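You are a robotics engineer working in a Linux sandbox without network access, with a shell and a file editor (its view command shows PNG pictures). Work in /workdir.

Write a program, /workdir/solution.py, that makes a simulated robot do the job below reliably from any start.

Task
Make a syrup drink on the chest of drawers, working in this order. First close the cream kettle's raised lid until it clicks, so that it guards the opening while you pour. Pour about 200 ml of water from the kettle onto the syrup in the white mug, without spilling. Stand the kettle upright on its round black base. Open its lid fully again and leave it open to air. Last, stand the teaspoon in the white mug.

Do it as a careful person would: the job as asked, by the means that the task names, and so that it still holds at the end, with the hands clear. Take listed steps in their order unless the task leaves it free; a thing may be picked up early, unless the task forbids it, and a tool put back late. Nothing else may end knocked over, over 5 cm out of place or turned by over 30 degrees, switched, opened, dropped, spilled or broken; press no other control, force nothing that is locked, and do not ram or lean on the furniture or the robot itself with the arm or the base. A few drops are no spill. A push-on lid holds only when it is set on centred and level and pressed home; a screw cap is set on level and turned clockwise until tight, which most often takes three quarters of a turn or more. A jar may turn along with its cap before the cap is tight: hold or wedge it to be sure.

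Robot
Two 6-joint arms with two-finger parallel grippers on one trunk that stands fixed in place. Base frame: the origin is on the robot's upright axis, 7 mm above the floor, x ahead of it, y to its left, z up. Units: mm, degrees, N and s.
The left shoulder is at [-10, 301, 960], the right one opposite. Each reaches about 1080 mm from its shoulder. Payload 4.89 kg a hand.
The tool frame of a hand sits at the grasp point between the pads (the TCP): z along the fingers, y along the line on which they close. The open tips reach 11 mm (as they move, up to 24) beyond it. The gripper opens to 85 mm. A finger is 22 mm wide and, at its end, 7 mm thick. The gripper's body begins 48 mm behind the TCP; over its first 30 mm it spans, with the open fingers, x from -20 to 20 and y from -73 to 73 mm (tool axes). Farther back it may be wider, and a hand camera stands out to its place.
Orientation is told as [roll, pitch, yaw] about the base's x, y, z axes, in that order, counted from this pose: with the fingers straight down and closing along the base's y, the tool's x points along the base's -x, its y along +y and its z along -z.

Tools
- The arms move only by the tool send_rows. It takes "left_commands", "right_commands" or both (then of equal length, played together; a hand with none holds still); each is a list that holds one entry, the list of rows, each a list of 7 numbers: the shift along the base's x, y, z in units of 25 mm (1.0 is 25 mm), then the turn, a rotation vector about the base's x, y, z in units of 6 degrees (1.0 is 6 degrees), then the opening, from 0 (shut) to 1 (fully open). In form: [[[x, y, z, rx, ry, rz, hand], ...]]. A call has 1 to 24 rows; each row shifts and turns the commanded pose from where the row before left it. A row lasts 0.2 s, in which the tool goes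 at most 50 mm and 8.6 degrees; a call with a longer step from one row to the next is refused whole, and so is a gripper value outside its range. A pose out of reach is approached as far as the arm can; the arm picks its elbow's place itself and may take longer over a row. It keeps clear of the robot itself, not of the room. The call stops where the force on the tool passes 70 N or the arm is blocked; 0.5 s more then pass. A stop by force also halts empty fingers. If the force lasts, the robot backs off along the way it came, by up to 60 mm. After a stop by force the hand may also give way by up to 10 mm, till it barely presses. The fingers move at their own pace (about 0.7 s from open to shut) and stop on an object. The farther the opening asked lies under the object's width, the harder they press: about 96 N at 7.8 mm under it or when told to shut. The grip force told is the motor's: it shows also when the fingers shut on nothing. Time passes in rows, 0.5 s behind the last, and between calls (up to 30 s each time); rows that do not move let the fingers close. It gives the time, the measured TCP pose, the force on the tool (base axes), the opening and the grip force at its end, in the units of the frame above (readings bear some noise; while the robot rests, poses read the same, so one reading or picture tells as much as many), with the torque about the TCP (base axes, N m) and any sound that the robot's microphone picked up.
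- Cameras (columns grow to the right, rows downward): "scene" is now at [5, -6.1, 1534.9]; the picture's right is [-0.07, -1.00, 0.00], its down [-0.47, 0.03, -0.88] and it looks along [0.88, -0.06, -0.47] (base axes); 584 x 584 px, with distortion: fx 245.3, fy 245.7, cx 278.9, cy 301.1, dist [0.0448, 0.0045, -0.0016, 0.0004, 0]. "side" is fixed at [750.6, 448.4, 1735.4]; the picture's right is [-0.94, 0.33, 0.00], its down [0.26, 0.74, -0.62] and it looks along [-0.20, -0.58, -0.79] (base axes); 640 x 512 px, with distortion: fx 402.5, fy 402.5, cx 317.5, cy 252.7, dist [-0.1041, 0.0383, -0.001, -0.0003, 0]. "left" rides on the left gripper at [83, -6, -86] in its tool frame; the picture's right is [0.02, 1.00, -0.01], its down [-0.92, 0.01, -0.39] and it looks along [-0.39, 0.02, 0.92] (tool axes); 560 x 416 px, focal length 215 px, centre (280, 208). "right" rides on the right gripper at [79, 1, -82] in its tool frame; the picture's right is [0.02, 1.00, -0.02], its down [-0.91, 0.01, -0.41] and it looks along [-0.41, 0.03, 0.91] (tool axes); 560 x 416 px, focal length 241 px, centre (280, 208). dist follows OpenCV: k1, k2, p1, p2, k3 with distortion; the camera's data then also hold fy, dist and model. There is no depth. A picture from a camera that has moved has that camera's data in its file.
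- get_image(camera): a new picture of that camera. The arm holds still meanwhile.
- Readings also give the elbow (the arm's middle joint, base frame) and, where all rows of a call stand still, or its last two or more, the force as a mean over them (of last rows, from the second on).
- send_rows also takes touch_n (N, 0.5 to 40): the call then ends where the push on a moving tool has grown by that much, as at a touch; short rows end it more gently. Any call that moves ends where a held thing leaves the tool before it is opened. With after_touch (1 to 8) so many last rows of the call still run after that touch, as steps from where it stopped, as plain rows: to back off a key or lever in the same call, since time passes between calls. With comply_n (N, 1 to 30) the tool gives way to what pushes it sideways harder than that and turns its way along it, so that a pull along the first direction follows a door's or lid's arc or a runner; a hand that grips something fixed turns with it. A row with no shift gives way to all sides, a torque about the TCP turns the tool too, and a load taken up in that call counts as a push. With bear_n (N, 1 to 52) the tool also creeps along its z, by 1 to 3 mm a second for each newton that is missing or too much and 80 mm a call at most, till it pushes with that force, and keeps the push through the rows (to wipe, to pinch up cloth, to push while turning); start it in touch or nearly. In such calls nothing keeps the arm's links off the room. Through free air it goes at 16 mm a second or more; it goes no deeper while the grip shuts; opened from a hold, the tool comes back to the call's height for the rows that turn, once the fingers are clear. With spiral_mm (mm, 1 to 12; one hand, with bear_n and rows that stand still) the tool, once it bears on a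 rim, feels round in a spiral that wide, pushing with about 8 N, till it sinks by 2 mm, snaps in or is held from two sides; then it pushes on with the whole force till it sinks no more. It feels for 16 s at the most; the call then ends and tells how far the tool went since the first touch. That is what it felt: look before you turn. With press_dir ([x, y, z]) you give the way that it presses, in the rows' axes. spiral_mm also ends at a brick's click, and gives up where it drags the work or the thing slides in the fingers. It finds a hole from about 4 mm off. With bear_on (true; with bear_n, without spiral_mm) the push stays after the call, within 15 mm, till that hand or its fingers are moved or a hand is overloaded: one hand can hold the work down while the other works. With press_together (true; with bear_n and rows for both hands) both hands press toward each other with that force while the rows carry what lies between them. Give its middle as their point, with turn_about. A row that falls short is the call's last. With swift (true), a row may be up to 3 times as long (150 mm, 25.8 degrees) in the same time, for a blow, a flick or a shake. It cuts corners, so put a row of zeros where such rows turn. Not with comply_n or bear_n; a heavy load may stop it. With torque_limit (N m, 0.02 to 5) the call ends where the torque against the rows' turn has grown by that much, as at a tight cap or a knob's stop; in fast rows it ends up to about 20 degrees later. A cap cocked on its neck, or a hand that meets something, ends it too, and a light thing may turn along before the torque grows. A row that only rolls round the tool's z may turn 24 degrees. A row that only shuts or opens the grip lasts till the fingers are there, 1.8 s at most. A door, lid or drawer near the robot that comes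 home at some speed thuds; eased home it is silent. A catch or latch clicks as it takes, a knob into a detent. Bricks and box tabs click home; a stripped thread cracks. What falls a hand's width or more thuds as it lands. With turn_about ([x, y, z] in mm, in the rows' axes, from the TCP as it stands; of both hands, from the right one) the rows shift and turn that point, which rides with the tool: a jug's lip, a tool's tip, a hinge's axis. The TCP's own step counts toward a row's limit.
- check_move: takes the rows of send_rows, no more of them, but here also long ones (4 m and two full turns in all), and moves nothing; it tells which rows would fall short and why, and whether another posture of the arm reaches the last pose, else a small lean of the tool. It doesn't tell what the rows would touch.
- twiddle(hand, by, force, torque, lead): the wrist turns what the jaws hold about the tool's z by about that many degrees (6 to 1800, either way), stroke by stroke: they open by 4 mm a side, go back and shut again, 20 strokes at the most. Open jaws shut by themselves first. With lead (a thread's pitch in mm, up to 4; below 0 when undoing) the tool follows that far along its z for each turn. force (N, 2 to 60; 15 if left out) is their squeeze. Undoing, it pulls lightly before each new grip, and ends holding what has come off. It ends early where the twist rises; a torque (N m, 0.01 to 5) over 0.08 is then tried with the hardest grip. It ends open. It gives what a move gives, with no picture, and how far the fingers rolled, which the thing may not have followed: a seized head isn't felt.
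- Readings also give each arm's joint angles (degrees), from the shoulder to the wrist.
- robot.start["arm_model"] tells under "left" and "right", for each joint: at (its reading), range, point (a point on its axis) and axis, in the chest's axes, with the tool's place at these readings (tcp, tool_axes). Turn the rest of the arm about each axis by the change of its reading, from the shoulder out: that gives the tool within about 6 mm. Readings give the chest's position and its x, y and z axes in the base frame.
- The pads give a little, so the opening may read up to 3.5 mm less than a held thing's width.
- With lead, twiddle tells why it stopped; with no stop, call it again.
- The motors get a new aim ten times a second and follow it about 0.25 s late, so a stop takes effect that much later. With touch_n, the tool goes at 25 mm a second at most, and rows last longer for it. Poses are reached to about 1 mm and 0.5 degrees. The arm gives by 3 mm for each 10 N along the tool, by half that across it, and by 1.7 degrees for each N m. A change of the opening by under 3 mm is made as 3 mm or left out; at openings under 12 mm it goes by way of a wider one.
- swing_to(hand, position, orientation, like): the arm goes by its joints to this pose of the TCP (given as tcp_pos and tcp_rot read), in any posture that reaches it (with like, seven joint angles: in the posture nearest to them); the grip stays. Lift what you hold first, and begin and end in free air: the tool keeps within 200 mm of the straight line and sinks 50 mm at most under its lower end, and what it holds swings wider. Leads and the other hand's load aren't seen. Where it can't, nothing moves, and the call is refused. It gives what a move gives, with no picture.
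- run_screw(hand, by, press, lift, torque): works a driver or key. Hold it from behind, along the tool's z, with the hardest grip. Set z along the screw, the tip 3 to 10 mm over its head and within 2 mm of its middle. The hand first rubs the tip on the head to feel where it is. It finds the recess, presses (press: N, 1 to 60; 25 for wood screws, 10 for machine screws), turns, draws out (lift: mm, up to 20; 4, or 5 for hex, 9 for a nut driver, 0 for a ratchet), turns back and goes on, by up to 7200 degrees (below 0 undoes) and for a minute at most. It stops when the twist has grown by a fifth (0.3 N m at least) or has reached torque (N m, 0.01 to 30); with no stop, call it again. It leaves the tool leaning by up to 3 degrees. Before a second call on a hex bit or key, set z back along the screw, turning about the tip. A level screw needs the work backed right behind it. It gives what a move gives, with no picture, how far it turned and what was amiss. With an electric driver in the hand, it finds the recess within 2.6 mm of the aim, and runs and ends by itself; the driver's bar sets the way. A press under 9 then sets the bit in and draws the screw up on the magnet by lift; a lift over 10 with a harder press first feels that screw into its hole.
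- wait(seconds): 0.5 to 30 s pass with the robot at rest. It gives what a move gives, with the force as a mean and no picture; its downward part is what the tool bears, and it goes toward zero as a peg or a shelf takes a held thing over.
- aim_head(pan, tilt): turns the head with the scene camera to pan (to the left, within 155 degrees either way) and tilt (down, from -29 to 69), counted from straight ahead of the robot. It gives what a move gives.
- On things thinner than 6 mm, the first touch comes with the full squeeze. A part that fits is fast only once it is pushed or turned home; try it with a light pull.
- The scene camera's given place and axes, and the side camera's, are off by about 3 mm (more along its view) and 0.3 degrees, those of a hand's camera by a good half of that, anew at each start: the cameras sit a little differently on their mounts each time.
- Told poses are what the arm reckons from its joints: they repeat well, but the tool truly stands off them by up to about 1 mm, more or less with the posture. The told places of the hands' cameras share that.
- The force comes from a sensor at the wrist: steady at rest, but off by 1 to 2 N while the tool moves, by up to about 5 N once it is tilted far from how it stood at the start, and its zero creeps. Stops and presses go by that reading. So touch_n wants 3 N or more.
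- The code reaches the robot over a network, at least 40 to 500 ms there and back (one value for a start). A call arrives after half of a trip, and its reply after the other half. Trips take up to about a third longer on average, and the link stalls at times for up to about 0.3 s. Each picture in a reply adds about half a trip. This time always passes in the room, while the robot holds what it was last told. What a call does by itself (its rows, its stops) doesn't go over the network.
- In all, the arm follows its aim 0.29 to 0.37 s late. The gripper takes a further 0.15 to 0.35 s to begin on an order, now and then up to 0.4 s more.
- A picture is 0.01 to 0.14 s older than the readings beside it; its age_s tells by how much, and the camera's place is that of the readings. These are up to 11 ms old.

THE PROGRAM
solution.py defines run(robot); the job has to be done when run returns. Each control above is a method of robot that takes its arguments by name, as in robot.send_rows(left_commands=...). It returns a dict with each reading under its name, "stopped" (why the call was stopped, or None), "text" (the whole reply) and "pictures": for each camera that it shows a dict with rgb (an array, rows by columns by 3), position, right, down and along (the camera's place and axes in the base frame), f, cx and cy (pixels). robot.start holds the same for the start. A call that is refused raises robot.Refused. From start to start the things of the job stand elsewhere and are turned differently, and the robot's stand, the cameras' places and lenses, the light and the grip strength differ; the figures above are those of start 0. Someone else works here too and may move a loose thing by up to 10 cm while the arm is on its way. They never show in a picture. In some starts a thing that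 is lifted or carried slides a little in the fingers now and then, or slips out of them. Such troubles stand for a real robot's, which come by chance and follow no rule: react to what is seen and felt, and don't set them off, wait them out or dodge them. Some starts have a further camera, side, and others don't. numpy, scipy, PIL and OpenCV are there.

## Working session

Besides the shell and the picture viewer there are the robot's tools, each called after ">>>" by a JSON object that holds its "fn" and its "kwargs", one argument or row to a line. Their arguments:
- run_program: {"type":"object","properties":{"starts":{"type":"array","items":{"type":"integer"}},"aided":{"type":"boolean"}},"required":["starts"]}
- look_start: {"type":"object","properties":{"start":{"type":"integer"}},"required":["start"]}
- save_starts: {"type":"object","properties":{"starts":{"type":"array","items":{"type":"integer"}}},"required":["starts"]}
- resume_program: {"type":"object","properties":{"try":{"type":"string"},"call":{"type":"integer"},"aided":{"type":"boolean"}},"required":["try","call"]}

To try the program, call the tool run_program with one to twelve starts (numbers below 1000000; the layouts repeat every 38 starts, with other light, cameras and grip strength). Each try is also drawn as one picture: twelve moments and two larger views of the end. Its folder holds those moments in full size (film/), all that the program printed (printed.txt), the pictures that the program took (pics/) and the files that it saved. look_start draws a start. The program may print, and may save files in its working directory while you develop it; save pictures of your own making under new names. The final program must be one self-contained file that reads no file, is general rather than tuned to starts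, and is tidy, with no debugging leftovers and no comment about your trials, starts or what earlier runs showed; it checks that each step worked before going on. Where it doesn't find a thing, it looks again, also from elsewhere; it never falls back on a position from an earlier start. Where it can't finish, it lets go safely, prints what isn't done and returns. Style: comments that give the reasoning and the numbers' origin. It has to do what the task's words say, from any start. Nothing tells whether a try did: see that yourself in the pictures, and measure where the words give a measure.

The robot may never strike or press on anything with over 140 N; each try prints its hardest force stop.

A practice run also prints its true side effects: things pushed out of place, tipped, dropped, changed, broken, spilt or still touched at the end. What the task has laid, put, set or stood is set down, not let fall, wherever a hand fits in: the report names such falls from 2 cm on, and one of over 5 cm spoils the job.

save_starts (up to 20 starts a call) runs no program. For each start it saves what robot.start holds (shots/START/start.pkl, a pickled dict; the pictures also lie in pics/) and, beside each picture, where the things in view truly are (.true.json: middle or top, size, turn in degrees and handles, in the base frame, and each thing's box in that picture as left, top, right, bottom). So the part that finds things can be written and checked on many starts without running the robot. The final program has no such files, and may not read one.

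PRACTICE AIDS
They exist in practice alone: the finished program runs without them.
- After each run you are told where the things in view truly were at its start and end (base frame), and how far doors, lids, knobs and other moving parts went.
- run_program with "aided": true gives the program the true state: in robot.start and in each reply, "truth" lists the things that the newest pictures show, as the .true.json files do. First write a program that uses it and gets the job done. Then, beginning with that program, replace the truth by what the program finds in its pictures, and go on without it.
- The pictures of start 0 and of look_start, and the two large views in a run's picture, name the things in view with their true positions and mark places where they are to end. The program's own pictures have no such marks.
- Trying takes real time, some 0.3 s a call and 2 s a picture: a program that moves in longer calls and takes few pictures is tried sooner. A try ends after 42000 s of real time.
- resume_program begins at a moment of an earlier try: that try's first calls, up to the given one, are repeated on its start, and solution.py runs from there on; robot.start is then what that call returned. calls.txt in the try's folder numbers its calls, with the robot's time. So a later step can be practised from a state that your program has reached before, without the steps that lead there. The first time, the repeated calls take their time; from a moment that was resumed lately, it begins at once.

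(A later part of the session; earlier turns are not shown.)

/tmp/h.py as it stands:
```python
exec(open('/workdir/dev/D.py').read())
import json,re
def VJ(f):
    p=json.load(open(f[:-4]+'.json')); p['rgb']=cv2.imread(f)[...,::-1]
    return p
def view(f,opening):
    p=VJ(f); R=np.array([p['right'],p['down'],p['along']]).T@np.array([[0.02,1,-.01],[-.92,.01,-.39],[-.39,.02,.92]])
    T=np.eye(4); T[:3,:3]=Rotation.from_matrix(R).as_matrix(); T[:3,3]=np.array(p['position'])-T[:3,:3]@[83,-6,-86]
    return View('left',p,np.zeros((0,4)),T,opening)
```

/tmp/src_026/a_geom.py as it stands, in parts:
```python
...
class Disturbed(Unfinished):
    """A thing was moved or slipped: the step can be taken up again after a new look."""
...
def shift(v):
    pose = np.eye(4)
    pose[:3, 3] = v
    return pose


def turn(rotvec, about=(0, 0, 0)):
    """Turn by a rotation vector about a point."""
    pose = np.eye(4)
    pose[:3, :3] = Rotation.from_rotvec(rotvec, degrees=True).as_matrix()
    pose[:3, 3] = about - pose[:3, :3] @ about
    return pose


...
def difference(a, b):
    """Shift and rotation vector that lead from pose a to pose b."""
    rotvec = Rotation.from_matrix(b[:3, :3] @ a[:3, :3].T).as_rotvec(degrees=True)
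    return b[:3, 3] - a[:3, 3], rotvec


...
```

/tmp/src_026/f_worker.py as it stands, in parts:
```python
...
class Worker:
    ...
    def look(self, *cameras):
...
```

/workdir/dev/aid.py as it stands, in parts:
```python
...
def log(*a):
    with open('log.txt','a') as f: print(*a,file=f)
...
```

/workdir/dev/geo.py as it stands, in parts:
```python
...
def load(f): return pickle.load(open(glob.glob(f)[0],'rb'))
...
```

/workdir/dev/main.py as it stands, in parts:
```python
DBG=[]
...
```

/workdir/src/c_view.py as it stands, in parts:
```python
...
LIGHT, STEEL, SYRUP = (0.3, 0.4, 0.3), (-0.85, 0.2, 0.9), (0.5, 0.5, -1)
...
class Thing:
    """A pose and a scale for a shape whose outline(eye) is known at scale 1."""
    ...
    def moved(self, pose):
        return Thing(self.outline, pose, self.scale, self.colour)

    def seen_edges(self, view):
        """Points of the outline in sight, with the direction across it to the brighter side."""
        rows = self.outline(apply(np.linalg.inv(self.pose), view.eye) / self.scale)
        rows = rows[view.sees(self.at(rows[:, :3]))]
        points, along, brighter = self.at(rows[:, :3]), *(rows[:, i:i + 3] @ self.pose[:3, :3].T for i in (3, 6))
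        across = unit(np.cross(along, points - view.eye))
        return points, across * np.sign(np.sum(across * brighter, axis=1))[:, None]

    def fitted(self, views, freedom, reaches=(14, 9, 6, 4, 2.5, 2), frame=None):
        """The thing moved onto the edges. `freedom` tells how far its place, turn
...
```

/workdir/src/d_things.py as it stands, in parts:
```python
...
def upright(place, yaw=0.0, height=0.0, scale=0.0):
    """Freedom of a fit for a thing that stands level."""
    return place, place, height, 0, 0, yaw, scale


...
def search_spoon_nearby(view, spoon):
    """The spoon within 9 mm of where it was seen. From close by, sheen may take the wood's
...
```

```bash
cd /workdir && cat src/g_job.py
```

```text
# ---------------------------------------------------------------------------
# The job. The right hand works the lid and carries the kettle; the left hand
# watches the mug, steadies the kettle and sets the spoon.
# ---------------------------------------------------------------------------

WATER = 200.0  # ml
ML_PER_DEGREE = 24.0  # about the most that the running kettle gives for more tilt, from its length and bore
POUR_TILTS = np.arange(40.0, 91, 5)  # full, it would run from about 50 degrees on; level, it is all but empty
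HIGHEST_FALL = 65.0  # from the lip to the rim; from any higher, the stream could miss the mug
GRIP_POINT = np.array([-122.5, 0, 132])  # high on the handle's straight part
# Yaw and dip of the fingers. From the robot's side and nearly level, pouring is a roll
# of the wrist. The further grips let the spout point further away from the robot.
HANDLE_GRIPS = ((-90, 12), (-80, 10), (-70, 10), (-60, 12))
SAG_PER_MM = 2.1  # degrees that the handle turns between the 22 mm pads as it prises them apart
BALANCED = 57.0  # the tilt at which its weight hangs under the grip, so that it sags no more
CATCH_FORCE = 63.0  # N: a catch takes up to 49 at the knob and more beside it; 70 stop the arm
ARM_STIFFNESS = 1.7  # N per mm asked for, at the fingertips of a nearly level hand
KETTLE_OPENING, SPOON_OPENING = 50.0, 24.0
# Shifts of the tool that take the fingers clear. The knob's is slanted: straight
# back from the raised lid, the arm would come within 10 mm of the wall.
KNOB_STANDOFF, HANDLE_STANDOFF = shift((17, 0, -45)), shift((0, 0, -85))


class Job(Worker):
    def __init__(self, robot):
        super().__init__(robot)
        self.standoff = None  # the way out, while the right fingers are at the kettle's knob or handle
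        self.hold = None  # the held kettle's pose in the right tool's frame, without sag
        self.tight_gap = self.worst_sag = 0.0
        self.seat = None  # the kettle's pose on its base
        self.syrup = None  # the level in the mug before pouring
        self.poured = 0.0
        self.pour_yaw = None
        self.spoon_grip = None  # the left tool's pose in the held spoon's frame

    # --- The lid -------------------------------------------------------------

    def knob_grip(self, angle):
        """The fingertips on the knob, from the robot's side. Dipping 35 degrees
        clears the lid, and keeps the wrist off the wall when the lid is up."""
        kettle = self.room.kettle
        shut = tool_pose(KNOB * kettle.scale, -90, 35, (4, 0, 14))
        return kettle.pose @ turn(-Y * angle, HINGE * kettle.scale) @ shut

    def swing_lid(self, angle, spin=25):
        self.move("right", [self.knob_grip(step) for step in np.linspace(self.room.lid, angle, 30)], spin=spin)
        self.room.set_lid(angle)

    def take(self, grip, standoff, width):
        """Grips a part of the kettle, after a last look from just short of it."""
        kettle = self.room.kettle
        self.travel("right", grip @ standoff, KETTLE_OPENING)
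        seen = kettle.fitted(self.look(*CAMERAS), upright(10, 5, 2))
        log('take', round(seen.match, 2), seen.at(GRIP_POINT) - kettle.at(GRIP_POINT))
        if seen.match < 0.55 or np.linalg.norm(seen.at(GRIP_POINT) - kettle.at(GRIP_POINT)) > 7:
            raise Disturbed("the kettle was moved")
        self.standoff = standoff
        self.move("right", [grip], speed=60)
        if abs(self.arms.grip("right", 0) - width * kettle.scale) > 5:
            raise Disturbed("the fingers missed the kettle")
        # The shutting fingers pull the hand over to where the kettle truly is.
        pull = difference(grip, self.arms.measured("right"))[0] @ grip[:3, 1]
        kettle.pose = shift(pull * grip[:3, 1]) @ kettle.pose

    def leave_kettle(self):
        self.arms.grip("right", KETTLE_OPENING - 3)
        clear = self.arms.pose["right"] @ self.standoff
        self.hold = self.standoff = None
        self.move("right", [clear], speed=80)

    def read_lid(self):
        self.travel("right", self.knob_grip(LID_OPEN) @ KNOB_STANDOFF, KETTLE_OPENING)
        view, = self.look("right")
        angle = lid_angle(view, self.room.kettle.fitted([view], upright(8, 3, 1)))
        log('lid', angle, round(DBG[-1], 2))
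        self.room.set_lid(LID_OPEN if angle > LID_OPEN - 3.5 else angle)  # within the camera's error of the stop

    def close_lid(self):
        self.read_lid()
        self.arms.clicked &= self.room.lid == 0
        self.take(self.knob_grip(self.room.lid), KNOB_STANDOFF, KNOB_WIDTH)
        self.swing_lid(min(self.room.lid, LID_AJAR))
        free = self.arms.force("right")[2]
        for _ in range(26):
            if self.arms.clicked or self.arms.force("right")[2] - free > CATCH_FORCE:
                break
            self.move("right", [shift(-2 * Z) @ self.arms.pose["right"]], speed=20)
        # Easing up any further could pull a weak catch open again.
        self.move("right", [shift(-1.5 * Z) @ self.arms.measured("right")], speed=30)
        self.room.set_lid(0.0)
        self.leave_kettle()
        if not self.arms.clicked:
            raise Disturbed("the lid did not click")

    def open_lid(self):
        if not self.kettle_seated():
            self.seat_kettle()
        if self.room.lid < LID_OPEN:
            self.take(self.knob_grip(self.room.lid), KNOB_STANDOFF, KNOB_WIDTH)
            if self.room.lid == 0:
                self.raise_latched_lid()
            else:
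                self.raise_lid()
            self.read_lid()
        if self.room.lid < LID_OPEN:
            raise Disturbed("the lid is not fully open")
        if not self.kettle_seated():
            self.seat_kettle()
            self.read_lid()
            raise Disturbed("the kettle had come off its base")

    def raise_lid(self):
        self.swing_lid(max(self.room.lid, LID_OPEN - 6))
        self.swing_lid(LID_OPEN + 2.5, spin=4)  # a stiff hinge feels like the stop, so it is eased 3 mm past it
        self.leave_kettle()

    def raise_latched_lid(self):
        """The catch may hold five times the kettle's weight, so the shut
        left fingers bear on the spout meanwhile, just clear of the lid."""
        kettle = self.room.kettle
        rests = [kettle.pose @ tool_pose(np.array([70, 12, RIM_HEIGHT]) * kettle.scale, yaw, dip, (11, 0, 16))
                 for dip in (22, 28, 38) for yaw in (180, 170, -170, 160, -160)]
        rest = max(rests, key=lambda pose: min(self.gap("left", pose, 0, ("kettle",)), 15))
        log('rests', [round(max(-99, self.gap("left", pose, 0, ("kettle",)))) for pose in rests])
        clear = shift(15 * Z) @ backed(rest, 50)
        self.travel("left", clear, 0)
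        self.move("left", [shift(8 * Z) @ rest], speed=60)
        try:
            self.unlatch(rest)
        except Disturbed:
            self.swing_lid(0)
            self.leave_kettle()
            raise
        else:
            self.raise_lid()
        finally:
            self.move("left", [shift(8 * Z) @ rest], speed=40)
            self.move("left", [clear], speed=80)
        self.overlook()

    def unlatch(self, rest):
        """Pulls ever harder. Pull and press are 57 mm apart and would tip the kettle off its base
        if its foot bore nothing. So the left hand presses harder than the right one pulls, and
        both slant their force by 20 degrees, along the knob's arc, which shortens that lever."""
        arms, kettle = self.arms, self.room.kettle
        free, start = {hand: arms.force(hand)[2] for hand in HANDS}, arms.measured("right")[2, 3]
        self.move("left", [rest], speed=20)
        touch, forward, hardest = arms.measured("left"), kettle.pose[:3, 0], 0.0
        for _ in range(50):
            press, pull = arms.force("left")[2] - free["left"], free["right"] - arms.force("right")[2]
            risen, sunk = arms.measured("right")[2, 3] - start, rest[2, 3] - arms.measured("left")[2, 3]
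            log('pull', round(pull, 1), round(press, 1), round(risen, 1), round(sunk, 1))
            hardest = max(hardest, pull)
            if risen > 4 or sunk > 6 or pull > CATCH_FORCE:  # while the catch holds, the knob gives 2 mm at most
                break
            missing = np.clip(1.5 * pull + 5, 12, CATCH_FORCE - 2) - press
            steps = {"left": -np.clip(1 + missing / ARM_STIFFNESS, 0, 3), "right": 2 if missing < 4 else 0}
            arms.send({hand: [shift(steps[hand] * (Z - 0.35 * forward)) @ arms.pose[hand]] for hand in HANDS})
        self.look("right")
        if risen < 4 or pull > max(17, 0.7 * hardest):  # when the catch gives, the pull falls off
            raise Disturbed("the catch did not open")
        # The gripped knob twists the lid a little all the way up; 16 N on the spout keep the kettle level.
        arms.send({"left": [shift(-16 / ARM_STIFFNESS * Z) @ arms.measured("left")],
                   "right": [shift(Z) @ arms.measured("right")]})
        slid = difference(touch, arms.measured("left"))[0] @ forward  # the fingertips have gone along with the kettle
        log('slid', round(slid, 1))
        kettle.pose = shift(slid * forward) @ kettle.pose
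        self.room.set_lid(np.degrees(risen / (KNOB - HINGE)[0]))
        # Fingers that slide on a latched knob rise too. But 35 mm further on they have either lost it or pull hard.
        for _ in range(2):
            self.swing_lid(self.room.lid + 13)
            log('freed', round(free["right"] - arms.force("right")[2], 1))
            if arms.gap("right") < KNOB_WIDTH - 5 or free["right"] - arms.force("right")[2] > 14:
                raise Disturbed("the catch did not open")

    # --- Carrying the kettle -------------------------------------------------

    def handle_grip(self, yaw, dip):
        point = GRIP_POINT * self.room.scale
        return self.room.kettle.pose @ turn(HANDLE_LEAN * Y, point) @ tool_pose(point, yaw, dip, (0, 0, 3))

    def sag(self):
        """The kettle's weight prises a weak grip open, and it hangs forward by this angle."""
        if self.hold is None or self.room.kettle.moved(self.arms.pose["right"] @ self.hold).tilt > BALANCED:
            return 0.0
        return SAG_PER_MM * max(self.arms.gap("right") - self.tight_gap, 0)

    def nod(self, angle):
        return turn(angle * Y, GRIP_POINT * self.room.scale)

    def tool_for(self, pose):
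        return pose @ np.linalg.inv(self.hold @ self.nod(self.sag()))

    def held_balls(self, pose):
        """The room that the kettle takes at this pose, however it may sag on the way."""
        kettle = self.room.kettle.moved(pose)
        nods = (-self.sag(), self.worst_sag - self.sag()) if kettle.tilt < BALANCED else (-self.sag(), 0)
        return np.vstack([kettle_balls(kettle.moved(pose @ self.nod(nod)), 0) for nod in set(np.round(nods))])

    def carry(self, poses, speed=90, spin=18):
        """Moves the held kettle through these poses of its own."""
        stopped = self.arms.move("right", [self.tool_for(pose) for pose in poses], speed, spin)
        self.worst_sag = max(self.worst_sag, self.sag())
        self.room.kettle.pose = self.arms.pose["right"] @ self.hold @ self.nod(self.sag())
        if self.arms.gap("right") < HANDLE_RADIUS or "left the tool" in (stopped or ""):
            self.hold = None
            raise Disturbed("the kettle slipped out of the hand")
        if stopped:
            raise Disturbed(f"the kettle was stopped: {stopped}")

    def see_hold(self, views, lifted=True):
        """Measures how the kettle now sits in the hand; tells whether it was seen.
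        Between the pads it can only slide and swivel. Once it is balanced, its tilt
        is taken from the arm alone: a degree too much would be 20 ml."""
        kettle, tool = self.room.kettle, self.arms.pose["right"]
        freedom = (10 if lifted else 1, 2, 4, 5, 5, 4 * (kettle.tilt < BALANCED - 15), 0)
        slides = [np.eye(4), shift(12 * X)] + [turn(angle * axis) for axis in (X, Y) for angle in (-6, 6)]
        fits = [kettle.moved(tool @ slide @ np.linalg.inv(tool) @ kettle.pose).fitted(views, freedom, frame=tool)
                for slide in (slides if lifted else slides[:1])]
        fits[0].match += 0.03  # in doubt, it has not slid
        seen = best_match(fits, 0.5)
        if seen is None:
            log('hold not seen')
            return False
        log('hold', round(seen.match, 2), seen.at(LIP) - kettle.at(LIP), HOLDERR(seen))
        kettle.pose = seen.pose
        self.hold = np.linalg.inv(self.arms.pose["right"]) @ seen.pose @ self.nod(-self.sag())
        return True

    def arm_rise(self, pose):
        """How much too low the arm is with the held kettle at this pose; None if it cannot be there."""
        balls = None if self.hold is None else self.body("right", self.tool_for(pose), 2 * HANDLE_RADIUS)
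        return None if balls is None else self.room.rise(balls, 8)

    def kettle_way(self, goal):
        """Poses that lead to the goal as low as the things in between allow."""
        middle = shift(100 * Z)
        poses = [between(self.room.kettle.pose @ middle, goal @ middle, share) @ shift(-100 * Z)
                 for share in np.linspace(0, 1, 21)]
        rises = [max(self.room.rise(self.held_balls(pose), 14), self.arm_rise(pose) or 0) for pose in poses]
        rises = ndimage.uniform_filter1d(ndimage.maximum_filter1d(rises, 5), 3)
        return [shift(rise * Z) @ pose for rise, pose in zip(rises, poses)] + [goal]

    def lift_kettle(self, grip):
        self.overlook()
        self.take(grip, HANDLE_STANDOFF, 2 * HANDLE_RADIUS)
        self.tight_gap = self.arms.gap("right")
        self.hold = np.linalg.inv(self.arms.pose["right"]) @ self.room.kettle.pose
        # The seat is measured just as the kettle will be on its return, so the cameras' errors cancel.
        self.see_hold(self.look(*CAMERAS), lifted=False)
        start = self.room.kettle.pose
        if self.seat is None:
            self.seat = start if self.room.kettle_raised() else self.room.seat()
        for rise in (4, 8, 12, 16, 22, 28, 28, 28):  # short steps keep it level on the base's plug as it sags
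            if self.room.kettle.place[2] < start[2, 3] + 26:
                self.carry([shift(rise * Z) @ start], speed=30)

    def landing(self):
        """The pose in which the kettle meets its base. If it has swivelled in the grip so far
        that the wrist would meet the top, it leans away and lands on the far edge of its foot."""
        axis, scale = unit(self.hold[1, :3] * (1, 1, 0)), self.room.scale
        lean = next((lean for lean in range(0, 25, 2)
                     if self.arm_rise(self.seat @ turn(lean * axis, GRIP_POINT * scale)) == 0), 0)
        log('lean', lean)
        return self.seat @ turn(lean * axis, body_radius(0) * scale * np.cross(axis, Z))

    def carry_home(self):
        """Rights the kettle and holds it just over its base."""
        tilts = POUR_TILTS[POUR_TILTS < self.room.kettle.tilt - 3]
        if len(tilts):
            self.carry([self.pour_pose(self.pour_yaw, tilt) for tilt in tilts[::-1]])
< truncated lines 272-435 >
...   if self.pour_yaw is None:
            self.seat_kettle()
            raise Disturbed("the kettle has to be gripped anew")
        poses = [self.pour_pose(self.pour_yaw, tilt) for tilt in POUR_TILTS]
        self.watch_mug(self.kettle_way(poses[0])[::3] + poses[::2])
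        self.measure_water()
        WEIGH(self)
        for share in (0.5, 1):  # with a look at the mug half way
            way = self.kettle_way(self.pour_pose(self.pour_yaw, POUR_TILTS[0]))
            self.carry(way[:int(share * len(way))])
            self.read_level()
        if not self.see_hold(self.look(*CAMERAS)):
            raise Disturbed("the kettle is not seen in the hand")

    def pour(self):
        """Tilts until the water runs, then pours in portions. After each the
        kettle tips back a little, so that the stream stops and the level shows."""
        self.bring_kettle()
        tilt, portion = 45.0, None
        while self.poured < WATER - 2:
            before, missing = self.poured, WATER + 7 - self.poured  # a stirred-up level reads up to 2 mm high
            if portion is None:  # it has not run yet
                step = min(5 if tilt < 64 else 3, 1 + missing / 50)
            else:  # the stream dies away so slowly that a quarter of the last portion is still to come
                step = np.clip((missing - portion / 4) / (ML_PER_DEGREE * self.room.scale**3), 0, 3.5)
                step = max(step, 1.0) if portion < 5 else step
            tilt += step
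            if tilt > POUR_TILTS[-1] + 4:
                raise Unfinished(f"the kettle is empty after {self.poured:.0f} ml")
            self.tip(tilt)
            if portion is None:
                level = self.read_level()
                if level is not None and level < self.room.level + 2:
                    self.see_hold(self.look(*HANDS))
                    continue
            self.let_run(missing)
            self.tip(tilt - 6, spin=15)
            self.measure_water()
            self.see_hold(self.look(*HANDS))
            if portion is not None or self.poured > before + 8:
                portion = self.poured - before
        self.carry_home()
        self.measure_water()
        print(f"Poured {self.poured:.0f} ml.")
        WEIGH(self)

    # --- The spoon -----------------------------------------------------------

    def spoon_stands(self, grip):
        """Ways to stand the spoon, taken at `grip`, on the mug's floor, the best
        first: merit, tool pose with the tip over the mug's middle, final pose."""
        room, stands = self.room, []
        tip = spoon_point(SPOON_HALF) * room.scale
        for yaw, slope in itertools.product(range(0, 360, 15), (62, 72, 84)):
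            held = turn(Z * yaw) @ turn(Y * slope) @ shift(-tip) @ grip
            over = shift(room.mug.at(MUG_HEIGHT * Z) + 15 * Z) @ held
            final = shift(room.mug.at(6 * Z) + 50 * np.cos(np.radians(slope)) * heading(yaw)) @ held
            gap = min(self.gap("left", pose, SPOON_OPENING, ("spoon", "load"))
                      for pose in (over, final, backed(final, 60)))
            if gap > 4:
                joints = joints_for("left", final)
                spare = np.minimum(joints - JOINT_RANGE[:, 0], JOINT_RANGE[:, 1] - joints).min()
                arm = self.gap("left", final, SPOON_OPENING, ("spoon", "load", "mug"))
                stands.append((min(gap, 10) + min(arm, 35) / 2 + min(spare, 30) / 5 - abs(slope - 72) / 5, over, final))
        return sorted(stands, key=lambda stand: -stand[0])

    def grip_gap(self, pose):
        return min(self.gap("left", backed(pose, distance), SPOON_OPENING, ("spoon", "top", "load"))
                   for distance in (0, 30, 60, 90))

    def spoon_grips(self, spoon_pose, alongs, cants=(0,)):
        """Tool poses in the spoon's frame, with their merits, the best first. The
        fingers' lowest corner meets the top at one of `alongs`. They lean along
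        the spoon as far as its neighbours make them."""
        grips = []
        for along, lean, cant, flip in itertools.product(alongs, range(-34, 51, 12), cants, (180, 0)):
            corner = (11 * np.sign(lean), 0, 24)
            grip = turn(X * cant) @ tool_pose(along * self.room.scale * X, 0, 90 - lean, corner) @ turn(Z * flip)
            gap = self.grip_gap(spoon_pose @ grip)
            if gap > -3:
                grips.append((min(gap, 20) - abs(lean - 14) / 10 - abs(cant) / 2, grip))
        return sorted(grips, key=lambda option: -option[0])

    def plan_spoon_grip(self, spoon_pose):
        """A grip far enough up the handle for the fingers to end above the drink, or None."""
        options = []
        for merit, grip in self.spoon_grips(spoon_pose, (-36,)):
            if merit > 4 and len(options) < 5:
                options += [(merit + stand[0] / 2, grip) for stand in self.spoon_stands(grip)[:1]]
        return max(options, key=lambda option: option[0])[1] if options else None

    def fingers_down(self, pose):
        """Finds the top with the left fingertips, by feel, near this pose."""
        self.move("left", [shift(7 * Z) @ pose], speed=50)
        for _ in range(3):  # the noise of the force may end a try early
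            above = self.arms.pose["left"][2, 3] - pose[2, 3]
            if above > 3:
                self.arms.feel("left", -(above + 8) * Z, 5, step=1.0)
        self.move("left", [shift(0.6 * Z) @ self.arms.measured("left")])  # the tips go that much further as they shut

    def pick_spoon(self):
        room = self.room
        self.scan(lambda seen: room.update(seen) and room.find_spoon(seen))
        if room.spoon is None:
            raise Unfinished("the spoon was not found")
        grip = self.plan_spoon_grip(room.spoon.pose)
        if grip is None:
            # Any grip will do to fetch it out. Only the neck lies high enough for canted fingers.
            grips = self.spoon_grips(room.spoon.pose, (-16, -36))
            grips += self.spoon_grips(room.spoon.pose, (2,), (0, -12, 12))
            if not grips:
                raise Unfinished("there is no room to take the spoon")
            grip = max(grips, key=lambda option: option[0])[1]
        log('grip', grip[:3, 3], grip[:3, 2].round(2).tolist(), round(grip[1, 1]), round(self.grip_gap(room.spoon.pose @ grip)))
        self.travel("left", backed(room.spoon.pose @ grip, 90), SPOON_OPENING + 10)
        for distance in (90, 40):
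            self.move("left", [backed(room.spoon.pose @ grip, distance)], speed=80)
            seen = room.spoon.fitted(self.look("left"), upright(4, 3, 1), (8, 6, 4, 2.5, 2))
            log('spoon', round(seen.match, 2), *difference(room.spoon.pose, seen.pose))
            if seen.match < 0.5 or np.linalg.norm(seen.place - room.spoon.place) > 8:
                raise Disturbed("the spoon was moved")
            room.spoon = seen
        self.arms.opening["left"] = SPOON_OPENING
        self.fingers_down(room.spoon.pose @ grip)
        self.arms.grip("left", 0)
        middles = apply(np.linalg.inv(grip), spoon_point(np.linspace(-60, 56, 6)) * room.scale)
        self.load["left"], self.spoon_grip, room.spoon = np.c_[middles, np.full(6, 14)], grip, None
        self.move("left", [shift(10 * Z) @ backed(self.arms.pose["left"], 25)], speed=50)
        if not self.holds_spoon():
            raise Disturbed("the fingers missed the spoon")

    def holds_spoon(self):
        if not 1.5 < self.arms.gap("left") < 13:  # the handle is 5 to 10 mm wide
            self.load["left"], self.spoon_grip = np.zeros((0, 4)), None
        return self.spoon_grip is not None

    def release_spoon(self):
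        self.arms.grip("left", SPOON_OPENING)
        self.load["left"], self.spoon_grip = np.zeros((0, 4)), None
        self.move("left", [backed(self.arms.pose["left"], 60)], speed=80)

    def lay_spoon(self):
        """Lays the held spoon where there is most room, turned so that it is easy to take."""
        room = self.room
        places = apply(room.top, grid(range(-140, 141, 20), range(-100, 321, 20), 0).reshape(-1, 3) * room.scale)
        free = np.array([room.gap(np.r_[place, 0][None], ("top",)) for place in places])
        for place, yaw in itertools.product(places[peaks(places, free, 6, 60)], sorted(range(-180, 180, 30), key=abs)):
            pose = shift(place) @ turn(Z * yaw) @ self.spoon_grip
            if (self.grip_gap(pose) > 15 and self.plan_spoon_grip(shift(place) @ turn(Z * yaw)) is not None
                    and self.route("left", shift(40 * Z) @ pose)):
                log('lay', place, yaw)
                self.travel("left", shift(40 * Z) @ pose)
                self.fingers_down(pose)
                return self.release_spoon()
        raise Unfinished("there is no free place for the spoon")

    def watch_spoon(self, way, final):
        """Sets the right camera clear of the left arm's way, where least of the mug will be hidden."""
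        room, options = self.room, []
        arms = [self.body("left", pose, SPOON_OPENING) for pose in [final, *way[::-3], backed(final, 60)]]
        screen = np.vstack([*arms[:2], kettle_balls(room.kettle, room.lid)])
        outline = room.mug.at(ring(MUG_RADIUS, [[0], [MUG_HEIGHT]], ROUND))
        sight = unit((-0.23, 0, 1))  # well between the picture's edge and the fingers
        for yaw, dip, distance in itertools.product(range(20, 81, 15), (50, 62, 74), (450, 570, 690)):
            pose = tool_pose(room.mug.place, yaw, dip, HAND_CAMERA + distance * sight)
            if self.gap("right", pose) > 25 and ball_gap(self.body("right", pose), np.vstack(arms)) > 40:
                options.append((hidden(outline, apply(pose, HAND_CAMERA), screen).mean() + distance / 2000, pose))
        for _, pose in sorted(options, key=lambda option: option[0]):
            if self.route("right", pose):
                log('eye', (len(options), round(float(_), 2)))
                return self.travel("right", pose)

    def mug_in_place(self):
        mug, views = self.room.mug, self.room.behind(self.look("right", "left", "scene"), "kettle")
        fits = [mug.fitted(some, upright(6), (9, 6, 4, 2.5, 2)) for some in (views[:1], views)]
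        log('mug', *[(round(float(fit.match), 2), (fit.place - mug.place).round(1).tolist()) for fit in fits])
        return any(fit.match > 0.6 and np.linalg.norm(fit.place - mug.place) < 7 for fit in fits)

    def stand_spoon(self):
        self.travel("right", PARKED["right"], FULL_OPENING)
        if self.room.spoon is None and not self.holds_spoon() and self.spoon_is_in():
            return  # it has slipped in by itself
        for _ in range(3):
            if not self.holds_spoon():
                self.pick_spoon()
            stands = self.spoon_stands(self.spoon_grip)[:6]
            stand = next((stand for stand in stands if self.route("left", stand[1])), None)
            if stand is not None:
                break
            self.lay_spoon()
        else:
            raise Unfinished("the spoon cannot be brought to the mug")
        _, over, final = stand
        way = self.route("left", over)
        self.watch_spoon(way, final)
        self.move("left", way)
        for checked_twice in (False, True):  # low down the hand may hide the mug; then it rises for another look
            if not self.mug_in_place():
                raise Disturbed("the mug was moved")
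            self.arms.feel("left", final[:3, 3] + 12 * Z - over[:3, 3], 6, step=5.0)
            above = self.arms.pose["left"][2, 3] - final[2, 3]
            if above < 25 and self.holds_spoon() and (checked_twice or self.mug_in_place()):
                break
            self.move("left", [over], speed=60)
            if checked_twice or not self.holds_spoon():
                raise Disturbed("the spoon missed the mug")
        self.arms.feel("left", -(above + 3) * Z, 3, step=1.0)
        self.release_spoon()
        self.travel("right", PARKED["right"])
        if not self.spoon_is_in():
            raise Disturbed("the spoon does not stand in the mug")

    def spoon_is_in(self):
        for height, ahead in ((330, 0), (400, -60)):
            self.hover("left", tool_pose(self.room.mug.place + (ahead, 0, height)))
            view, = self.look("left")
            if spoon_in_mug(view, self.room.mug.fitted([view], upright(6)), self.room.level):
                log('in mug', DBG[-1])
                return True
        return False

    # --- Order and trouble -----------------------------------------------------

    def recover(self, step):
        """Frees the hands as far as needed and looks at the things anew."""
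        room = self.room
        if self.hold is not None:
            self.see_hold(self.look(*CAMERAS))
            self.carry_home()
        if self.hold is not None or self.holds_spoon():
            self.scan(room.update)
        elif step != self.stand_spoon:
            self.let_go()
            room.kettle, _ = self.find_kettle()
            elsewhere = np.linalg.norm(room.kettle.place - room.seat()[:3, 3]) > 15
            if elsewhere and room.kettle_raised() and room.kettle.tilt < 1:  # the base has gone along with it
                room.base.pose, self.seat = room.kettle.pose @ shift(-FOOT_HEIGHT * room.scale * Z), None
            self.read_lid()

    def let_go(self):
        """Sets down what is held and takes the hands off it."""
        if self.hold is not None:
            self.carry_home()
            self.lower_kettle()
        elif self.standoff is not None:
            self.leave_kettle()
        if self.holds_spoon():
            self.lay_spoon()

    def clear_hands(self):
        self.let_go()
        for hand in reversed(HANDS):
            self.travel(hand, PARKED[hand], FULL_OPENING)

    def insist(self, step, tries=7):
        for attempt in range(tries):
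            try:
                if attempt and self.room is not None and step != self.clear_hands:
                    self.recover(step)
                log('==', step.__name__); self.robot.tag = step.__name__[:5]
                return step()
            except Disturbed as trouble:
                print(f"Trouble: {trouble}.")
        raise Unfinished(f"it failed {tries} times")

    def work(self):
        steps = [(self.survey, "find the things"), (self.close_lid, "close the lid"), (self.pour, "pour the water"),
                 (self.seat_kettle, "stand the kettle on its base"), (self.open_lid, "open the lid"),
                 (self.stand_spoon, "stand the spoon in the mug")]
        steps = [s for s in steps if s[0].__name__ not in SKIP]
        for remaining in (steps, [(self.clear_hands, "take the hands clear")]):
            try:
                while remaining:
                    self.insist(remaining[0][0])
                    remaining.pop(0)
            except (Unfinished, self.robot.Refused) as trouble:
                print(f"Not done: {', '.join(name for _, name in remaining)} ({trouble}).")
```

```bash
cd /workdir && sed -n 268,440p src/g_job.py
```

```text
        """Rights the kettle and holds it just over its base."""
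        tilts = POUR_TILTS[POUR_TILTS < self.room.kettle.tilt - 3]
        if len(tilts):
            self.carry([self.pour_pose(self.pour_yaw, tilt) for tilt in tilts[::-1]])
        self.carry(self.kettle_way(shift(28 * Z) @ self.landing()))

    def lower_kettle(self):
        kettle, landing = self.room.kettle, self.landing()
        self.carry([shift(12 * Z) @ landing], speed=30)
        for _ in range(3):  # the noise of the force may end a try early
            above = kettle.place[2] - landing[2, 3]
            if above > 2:
                self.arms.feel("right", -(above + 7) * Z, 8, step=1.0)
                kettle.pose = self.arms.pose["right"] @ self.hold @ self.nod(self.sag())
        righting = kettle.moved(self.seat).at(GRIP_POINT) - kettle.moved(landing).at(GRIP_POINT)
        if np.linalg.norm(righting) > 1:
            self.arms.grip("right", self.tight_gap - 1)  # the lightest grip, in which the handle swivels back
            self.move("right", [shift(righting) @ self.arms.pose["right"]], speed=20)
            kettle.pose = self.seat
        self.leave_kettle()

    def seat_kettle(self):
        room = self.room
        if self.hold is None:
            self.lift_kettle(self.handle_grip(*HANDLE_GRIPS[0]))
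        self.carry_home()
        self.overlook()
        views = self.look(*CAMERAS)
        self.see_hold(views)
        base = search_base(room.behind(views, "kettle", "mug", "bottle"), room.base)
        log('base', *DBG[-1])
        if base is not None and np.linalg.norm(base.place - room.base.place) > 7:
            self.seat, room.base = shift(base.place - room.base.place) @ self.seat, base
            self.carry_home()
        for _ in range(4):
            goal = shift(18 * Z) @ self.landing()
            self.carry([goal], speed=40)
            self.see_hold(self.look(*CAMERAS))
            move, rotvec = difference(room.kettle.pose, goal)
            if np.linalg.norm(move) < 2.5 and np.linalg.norm(rotvec) < 1.5:
                break
        self.lower_kettle()
        if not self.kettle_seated():
            raise Disturbed("the kettle does not sit on its base")

    def kettle_seated(self):
        """On the plug, the foot has 6 mm of play. Beside it, it stands 7 mm higher or leans by 3 degrees."""
        room = self.room
        seen = room.kettle.fitted(self.look(*CAMERAS), (8, 8, 8, 4, 4, 4, 0))
        middle = seen.at(100 * Z)
        off = middle - apply(room.seat() if self.seat is None else self.seat, 100 * room.scale * Z)
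        log('seat', round(seen.match, 2), off, round(seen.tilt, 1), HOLDERR(seen))
        if seen.match < 0.55:
            raise Disturbed("the kettle is not where it was")
        seated = np.linalg.norm(off[:2]) < 11 and off[2] < 4 and seen.tilt < 2.5
        room.kettle.pose = shift((*middle[:2], room.seat()[2, 3])) @ turn(Z * seen.yaw) if seated else seen.pose
        return seated

    # --- Pouring -------------------------------------------------------------

    def pour_pose(self, yaw, tilt):
        """The lip just over the rim, short of the middle: the stream runs on by itself."""
        lip = self.room.mug.at(MUG_HEIGHT * Z) + 6 * Z - 17 * heading(yaw)
        pose = shift(lip) @ turn(Z * yaw) @ turn(Y * tilt) @ shift(-LIP * self.room.scale)
        return shift(self.room.rise(self.held_balls(pose), 9) * Z) @ pose

    def pour_yaws(self):
        """The directions of the spout in which the lip gets down to the mug, with their costs, the best first."""
        room, turns = self.room, np.arange(-90, 71, 5)
        yaws, rim = bearing(room.top[:3, 1]) + turns, room.mug.at(MUG_HEIGHT * Z)
        falls = np.array([max(room.kettle.moved(self.pour_pose(yaw, tilt)).at(LIP)[2] for tilt in (70, 80, 90))
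                          for yaw in yaws]) - rim[2]
        narrow = ndimage.maximum_filter1d(falls, 3) > HIGHEST_FALL  # there it only just passes a tall neighbour
        return sorted((cost, yaw) for cost, yaw, fall in zip(falls + 20 * narrow + np.abs(turns) / 5, yaws, falls)
                      if fall < HIGHEST_FALL)

    def can_pour(self, yaw, hold):
        poses = [self.pour_pose(yaw, tilt) for tilt in POUR_TILTS]
        return all(self.gap("right", pose @ np.linalg.inv(hold), 2 * HANDLE_RADIUS, ("kettle", "arm")) > 8
                   for pose in poses + self.kettle_way(poses[0]))

    def pouring_grip(self):
        """The grip on the handle that lets the arm pour best, even if it turns out 3 degrees askew."""
        options = [(cost + 8 * rank, yaw, angles) for cost, yaw in self.pour_yaws()
                   for rank, angles in enumerate(HANDLE_GRIPS)]
        for _, yaw, angles in sorted(options):
            grip = self.handle_grip(*angles)
            hold = np.linalg.inv(grip) @ self.room.kettle.pose
            if (all(self.gap("right", pose, KETTLE_OPENING, ("kettle", "arm")) > 5
                    for pose in (grip, grip @ HANDLE_STANDOFF))
                    and all(self.can_pour(yaw, hold @ turn(askew * Z, GRIP_POINT)) for askew in (-3, 3))):
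                log('handle', yaw, angles)
                return grip
        raise Unfinished("the kettle cannot be brought to the mug")

    def watch_mug(self, kettle_poses):
        """Sets the left camera clear of the kettle's way, 30 degrees off the
        mug's axis: from there it sees the far wall down to the syrup."""
        room, rim = self.room, self.room.mug.at(MUG_HEIGHT * Z)
        arms = [self.body("right", pose @ np.linalg.inv(self.hold), 2 * HANDLE_RADIUS) for pose in kettle_poses]
        swept = np.vstack(arms + [self.held_balls(pose) for pose in kettle_poses])
        options = []
        for side, distance, yaw, (lean, dip) in itertools.product(
                (55, 25, 85, -10, -50), (230, 270, 320), range(-120, 61, 30), ((30, 105), (15, 97), (15, 113))):
            sight = -unit(heading(self.pour_yaw + side) + np.sqrt(3) * Z)
            eye = rim - distance * sight
            pose = turn(lean * unit(np.cross(-Z, sight)), eye) @ tool_pose(eye, yaw, dip, HAND_CAMERA)
            x, _, z = sight @ pose[:3, :3]
            balls = self.body("left", pose, FULL_OPENING)
            if balls is not None and -0.42 < x / z < -0.15:  # well between the picture's edge and the fingers
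                line_of_sight = np.c_[np.linspace(eye, rim - 90 * sight, 6), np.zeros(6)]
                gap = min(ball_gap(balls, swept), room.gap(np.vstack([balls, line_of_sight])))
                options.append((min(gap, 35) - distance / 20 - abs(side - 55) / 12 - abs(yaw) / 60, gap, pose))
        for _, gap, pose in sorted(options, key=lambda option: -option[0])[:6]:
            if gap > 12 and self.route("left", pose, FULL_OPENING):
                log('watch', round(gap))
                self.travel("left", pose, FULL_OPENING)
                return
        raise Unfinished("there is no place from which to watch the mug")

    def read_level(self):
        """The level in the mug; None while a stream runs, for that washes the colour out."""
        view, = self.room.behind(self.look("left"), "kettle")
        mug = self.room.mug.fitted([view], upright(6), (9, 6, 4, 2.5, 2))
        if mug.match < 0.5 or np.linalg.norm(mug.place - self.room.mug.place) > 7:
            log('mug', mug.match, mug.place - self.room.mug.place)
            raise Disturbed("the mug was moved")
        self.room.mug = mug
        level = liquid_level(view, mug)
        log('level', round(self.room.kettle.tilt, 1), level and round(level, 1), round(mug.match, 2), round(DBG[-1], 2))
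        return level

    def measure_water(self):
        for _ in range(3):
            level = self.read_level()
            if level is not None:
                if self.syrup is None:
                    self.syrup = level
                self.room.level = level
                self.poured = (level - self.syrup) * np.pi * MUG_BORE**2 * self.room.scale**3 / 1000
                log('poured', round(self.poured))
                return
            self.arms.wait(0.5)
        raise Disturbed("the level in the mug cannot be seen")

    def tip(self, tilt, spin=6):
        tilts = np.linspace(self.room.kettle.tilt, tilt, 4)[1:]
        self.carry([self.pour_pose(self.pour_yaw, step) for step in tilts], spin=spin)

    def let_run(self, amount):
        """Holds still for 3.5 s, or until this much will have run out. The wrist
        weighs to 2 ml at rest but only to 30 ml across a move. So it counts between
        readings, and adds one and a half intervals for tipping and tipping back."""
        start, weights = self.arms.reply["t"], []
        while self.arms.reply["t"] < start + 3.5:
            self.arms.wait(0.5)
            weights.append(-self.arms.force("right")[2] / 9.81e-3)
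            lost = -np.diff(weights)
            if len(lost) and lost.sum() + 1.5 * (lost[0] + lost[-1]) > amount:
                break
        log('ran', round(amount), (weights[0] - np.array(weights)).round())

    def bring_kettle(self):
        if self.hold is None:
            self.lift_kettle(self.pouring_grip())
        self.see_hold(self.look(*CAMERAS))
        self.pour_yaw = next((yaw for _, yaw in self.pour_yaws() if self.can_pour(yaw, self.hold)), None)
        if self.pour_yaw is None:
            self.seat_kettle()
            raise Disturbed("the kettle has to be gripped anew")
        poses = [self.pour_pose(self.pour_yaw, tilt) for tilt in POUR_TILTS]
        self.watch_mug(self.kettle_way(poses[0])[::3] + poses[::2])
        self.measure_water()
```

```bash
cd /workdir && sed -n 195,283p src/d_things.py; cat /tmp/t2.py; cat dev/final.py; cat dev/main.py
```

```text
        return inside - beside

    scores = agreed(views, places, (low + high) / 2, score)
    DBG.append(scores[peaks(places,scores,2,90)])
    return places[np.argmax(scores)] if scores.max() > 0.15 else None


def search_tumbler(views, table, scale):
    """Of the clear glass only the rim shows, as a thin dark ring. `table` is a
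    2 mm grid of places; the views may disagree by one step of it."""
    places = table.reshape(-1, 3)

    def score(view):
        inner, rim, outer = (view.pattern(view.light, places, ring(radius, 91.5, ROUND[::2]) * scale)
                             for radius in (35, 38.5, 42))
        darkness = np.clip(np.minimum(inner, outer) - rim, -0.03, 0.05).mean(axis=1)
        return ndimage.maximum_filter(darkness.reshape(table.shape[:2]), 3).ravel()

    scores = agreed(views, places, 91.5 * scale, score)
    DBG.append(100*scores[peaks(places,scores,2,40)])
    return places[np.argmax(scores)] if scores.max() > 0.012 else None


def search_mug(views, places, scale):
    """A white ring and wall that are lighter than what lies beside them."""
    inside = np.vstack([ring(37, MUG_HEIGHT, ROUND[::4]), ring(37, 20, (-50, 0, 50)), ring(37, 60, (-50, 0, 50))])
    beside = np.vstack([ring(52, MUG_HEIGHT, (100, 140, 180, 220, 260)), ring(52, 0, (-80, -40, 0, 40, 80))])

    def score(view):
        light, dark = (np.sort(view.pattern(view.light, places, spots * scale), axis=1) for spots in (inside, beside))
        return light[:, :10].mean(axis=1) - dark[:, 2:9].mean(axis=1)

    leaders = places[peaks(places, agreed(views, places, MUG_HEIGHT * scale, score), 3, 20)]
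    mug = best_match([Thing(mug_outline, shift(place), scale).fitted(views, upright(10, height=1), (9, 6, 4, 2.5, 2))
                      for place in leaders], 0.6)
    if mug is None:
        return None
    yaws = np.arange(0, 360, 4.0)
    handle = mug.at(ring((52, 62, 70, 70, 60), (79, 74, 60, 44, 28), yaws[:, None]))
    lightness = 0
    for view in views:
        clear = view.sees(handle) & ~hidden(handle, view.eye, post_balls(mug.place, 41 * scale, MUG_HEIGHT * scale))
        values = view.sample(view.light, handle)
        lightness += np.sum(clear * (values - np.percentile(values, 30)), axis=1)
    mug.pose = mug.pose @ turn(Z * yaws[np.argmax(lightness)])
    return mug


def post_balls(place, radius, height):
    heights = np.linspace(0.3 * radius, height - 0.3 * radius, int(2 * height / radius) + 1)
    return np.c_[place + heights[:, None] * Z, np.full(len(heights), radius)]


def search_spoon(views, places, scale):
    """A steel-grey bowl on the wood, and a handle that leads off it."""
    def score(view):
        image = view.channel(STEEL)
        around = np.sort(view.pattern(image, places, ring(30, 0, ROUND[::3])), axis=1)
        return view.pattern(image, places, ring(7, 8, ROUND[::6])).mean(axis=1) - around[:, 6:11].mean(axis=1)

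    yaws, spoons = np.arange(0, 360, 2.0), []
    for bowl in places[peaks(places, agreed(views, places, 8, score), 6, 8)]:
        poses = [shift(bowl) @ turn(Z * yaw) @ shift(-47.5 * scale * X) for yaw in yaws]
        lines = [np.array([apply(pose, spoon_point(np.linspace(-62, 18, 12), across) * scale) for pose in poses])
                 for across in (0, -11, 11)]
        ridge = 0
        for view in views:
            middle, left, right = (view.sample(view.channel(STEEL), line) for line in lines)
            ridge += np.sum(view.sees(lines[0]) * np.clip(middle - np.maximum(left, right), 0, 0.3), axis=1)
        spoon = Thing(spoon_outline, poses[np.argmax(ridge)], scale, STEEL)
        spoons.append(spoon.fitted(views, upright(8, 6, 1), (8, 6, 4, 2.5, 2)))
    return best_match(spoons, 0.6)


def search_spoon_nearby(view, spoon):
    """The spoon within 9 mm of where it was seen. From close by, sheen may take the wood's
    colour while the steel mirrors light or dark. So any edge counts that has plain wood outside it."""
    points, inwards = spoon.seen_edges(view)
    steps = np.array([1.2, -1.2, -2.5, -5])[:, None, None] * view.pixel_size(points)[:, None] * inwards
    spots = apply(np.linalg.inv(spoon.pose), np.vstack(points + steps))
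    poses = [spoon.pose @ shift((along, across, 0)) @ turn(Z * yaw)
             for along, across, yaw in itertools.product(np.arange(-9, 10, 1.5), np.arange(-9, 9.1, 0.6), range(-6, 7))]
    tones = view.sample(view.tone, np.array([apply(pose, spots) for pose in poses])).reshape(len(poses), 4, -1, 3)
    outline, outside = (np.tanh(4 * np.linalg.norm(tones[:, i] - tones[:, i + 1], axis=2)) for i in (0, 2))
    scores = np.sum(outline - outside, axis=1) / (len(points) + 5)
    DBG.append(scores.max())
    return spoon.moved(poses[np.argmax(scores)]) if scores.max() > 0.33 else None


exec(open('/tmp/h.py').read())
out=pickle.load(open('/tmp/spoons.pkl','rb')); A=[];L=[];good=[];t=time.time();n=0
for name,pose,scale,near in out:
    for f in near:
        v=view(f,34); v.p=VJ(f); s=Thing(spoon_outline,pose,scale,STEEL); a=s.fitted([v],upright(4,3,1),(8,6,4,2.5,2)); b=search_spoon_nearby(v,s); sc=DBG[-1]; n+=1
        if a.match>.7 and b is not None: good.append((sc,*(pose[:3,:2].T@(b.place-a.place)),(b.yaw-a.yaw+180)%360-180))
        else:
            print(name,round(a.match,2),round(float(sc),2)); A.append(draw(v,[b or s],k=1,crop=(130,200))); L.append(f'{sc:.2f}')
        if b is not None: pose=b.pose
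g=np.array(good); print(len(g),(time.time()-t)/n); print(np.sort(g[:,0])[:8].round(2).tolist(),np.median(g[:,0])); print(g[:,1:].mean(0),g[:,1:].std(0),abs(g[:,1:]).max(0))
mont([cv2.resize(a,None,fx=1.25,fy=1.25) for a in A],9,'/tmp/a.png',L)
import glob,re,ast
HEAD='''"""Makes a syrup drink: shuts the kettle's lid, pours 200 ml into the white mug,
stands the kettle on its base, opens its lid again and stands the teaspoon in the mug.

Every place, height and size is measured in the pictures; only the things' shapes
are known beforehand. The water is measured by its level in the mug. Each step is
checked by sight, sound or force, and is taken up again after a new look if a
thing was moved or has slipped.
"""

'''
TAIL='''

def run(robot):
    Job(robot).work()
'''
s=''.join(open(f).read() for f in sorted(glob.glob('/workdir/src/[a-g]*.py')))
s='\n'.join(l for l in s.split('\n') if not re.match(r'\s*(log\(|DBG\.|WEIGH\(|steps = \[s for s|self\.look\("right"\)$)',l))
s=HEAD+s.rstrip()+'\n'+TAIL
assert not re.search(r'DBG|WEIGH|HOLDERR|SKIP|\.tag|[^.]log\(',s)
ast.parse(s); open('/workdir/solution.py','w').write(s); print(len(s.split('\n')),'lines, longest',max(map(len,s.split('\n'))))
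DBG=[]
SKIP=()
def HOLDERR(seen):
    k=TRUTH.get('kettle')
    return k and ((seen.at((-32,0,97.5))-k['centre']).round().tolist(),round(seen.tilt-k['tilt'],1))
def WEIGH(job,n=3):
    if not n: return
    A=job.arms; p=A.pose['right']; w=[]; job.robot.quiet=True
    for i in range(n):
        A.send({'right':[shift(Z*2)@p,p,p,p,p]}); w.append(-A.force('right')[2])
    job.robot.quiet=False; log('WEIGH',round(np.mean(w),2),round(np.std(w),2))
_sv=Job.survey
def survey(self):
    _sv(self)
    if 'pour' in SKIP: self.room.level=11+200e3/np.pi/35**2/self.room.scale**3
Job.survey=survey
def run(robot):
    Job(Spy(robot)).work()
```

```bash
cd /workdir && python3 - <<'E'
p='src/d_things.py'; s=open(p).read()
old=s[s.index('def search_spoon_nearby'):s.index('    points, inwards = spoon.seen_edges(view)')]
new='''def search_spoon_nearby(view, spoon):
    """The spoon within 9 mm of where it was seen, or None."""
    seen = spoon.fitted([view], upright(4, 3, 1), (8, 6, 4, 2.5, 2))
    DBG.append(seen.match)
    if seen.match > 0.65 and np.linalg.norm(seen.place - spoon.place) < 9:
        return seen
    # From close by, sheen may take the wood's colour while the steel mirrors
    # light or dark. Then any edge counts that has plain wood outside it.
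'''
s=s.replace(old,new).replace("    DBG.append(scores.max())\n    return spoon.moved(poses[np.argmax(scores)]) if scores.max() > 0.33 else None","    DBG.append((seen.match, scores.max()))\n    return spoon.moved(poses[np.argmax(scores)]) if scores.max() > 0.26 else None")
s=s.replace('''    poses = [spoon.pose @ shift((along, across, 0)) @ turn(Z * yaw)
             for along, across, yaw in itertools.product(np.arange(-9, 10, 1.5), np.arange(-9, 9.1, 0.6), range(-6, 7))]
''','''    offsets = itertools.product(np.arange(-9, 9.1, 1.5), np.arange(-9, 9.1, 0.6), range(-6, 7))
    poses = [spoon.pose @ shift((along, across, 0)) @ turn(Z * yaw) for along, across, yaw in offsets]
''')
open(p,'w').write(s)
p='src/g_job.py'; s=open(p).read()
old=s[s.index('            seen = room.spoon.fitted(self.look("left")'):s.index('                raise Disturbed("the spoon was moved")')]
new='''            seen = search_spoon_nearby(*self.look("left"), room.spoon)
            log('spoon', np.round(DBG[-1], 2), seen and difference(room.spoon.pose, seen.pose))
            if seen is None:
'''
s=s.replace(old,new); open(p,'w').write(s)
E
sh dev/build.sh; cat > /tmp/t3.py <<'E'
exec(open('/tmp/h.py').read())
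out=pickle.load(open('/tmp/spoons.pkl','rb')); n=0
for name,pose,scale,near in out:
    for f in near:
        v=view(f,34); v.p=VJ(f); s=Thing(spoon_outline,pose,scale,STEEL); b=search_spoon_nearby(v,s); n+=1
        if isinstance(DBG[-1],tuple): print(name,np.round(DBG[-1],2),b is not None)
        if b is not None: pose=b.pose
print(n)
E
python3 /tmp/t3.py
```

```text
026_start269 [0.  0.1] False
026_start286 [0.2 0.2] False
030_start237 [0.1 0.2] False
030_start280 [0.1 0.1] False
030_start280 [0.6 0.4] True
030_start280 [0.4 0.4] True
030_start280 [0.5 0.4] True
030_start280 [0.6 0.3] True
030_start281 [0.1 0.1] False
030_start281 [0.5 0.3] True
030_start282 [0.2 0.2] False
031_start289 [0.2 0.2] False
031_start291 [0.  0.1] False
031_start293 [0.3 0.5] True
031_start297 [0.6 0.4] True
112
```

```bash
cd /workdir && python3 dev/final.py && python3 /tmp/lint.py; cp solution.py /tmp/final_2.py; diff /tmp/final_1.py /tmp/final_2.py
```

```text
1761 lines, longest 120
spoon_outline unused {'_eye'}
716a717,734
> def search_spoon_nearby(view, spoon):
>     """The spoon within 9 mm of where it was seen, or None."""
>     seen = spoon.fitted([view], upright(4, 3, 1), (8, 6, 4, 2.5, 2))
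>     if seen.match > 0.65 and np.linalg.norm(seen.place - spoon.place) < 9:
>         return seen
>     # From close by, sheen may take the wood's colour while the steel mirrors
>     # light or dark. Then any edge counts that has plain wood outside it.
>     points, inwards = spoon.seen_edges(view)
>     steps = np.array([1.2, -1.2, -2.5, -5])[:, None, None] * view.pixel_size(points)[:, None] * inwards
>     spots = apply(np.linalg.inv(spoon.pose), np.vstack(points + steps))
>     offsets = itertools.product(np.arange(-9, 9.1, 1.5), np.arange(-9, 9.1, 0.6), range(-6, 7))
>     poses = [spoon.pose @ shift((along, across, 0)) @ turn(Z * yaw) for along, across, yaw in offsets]
>     tones = view.sample(view.tone, np.array([apply(pose, spots) for pose in poses])).reshape(len(poses), 4, -1, 3)
>     outline, outside = (np.tanh(4 * np.linalg.norm(tones[:, i] - tones[:, i + 1], axis=2)) for i in (0, 2))
>     scores = np.sum(outline - outside, axis=1) / (len(points) + 5)
>     return spoon.moved(poses[np.argmax(scores)]) if scores.max() > 0.26 else None
> 
> 
1586,1587c1604,1605
<             seen = room.spoon.fitted(self.look("left"), upright(4, 3, 1), (8, 6, 4, 2.5, 2))
<             if seen.match < 0.5 or np.linalg.norm(seen.place - room.spoon.place) > 8:
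---
>             seen = search_spoon_nearby(*self.look("left"), room.spoon)
>             if seen is None:
```

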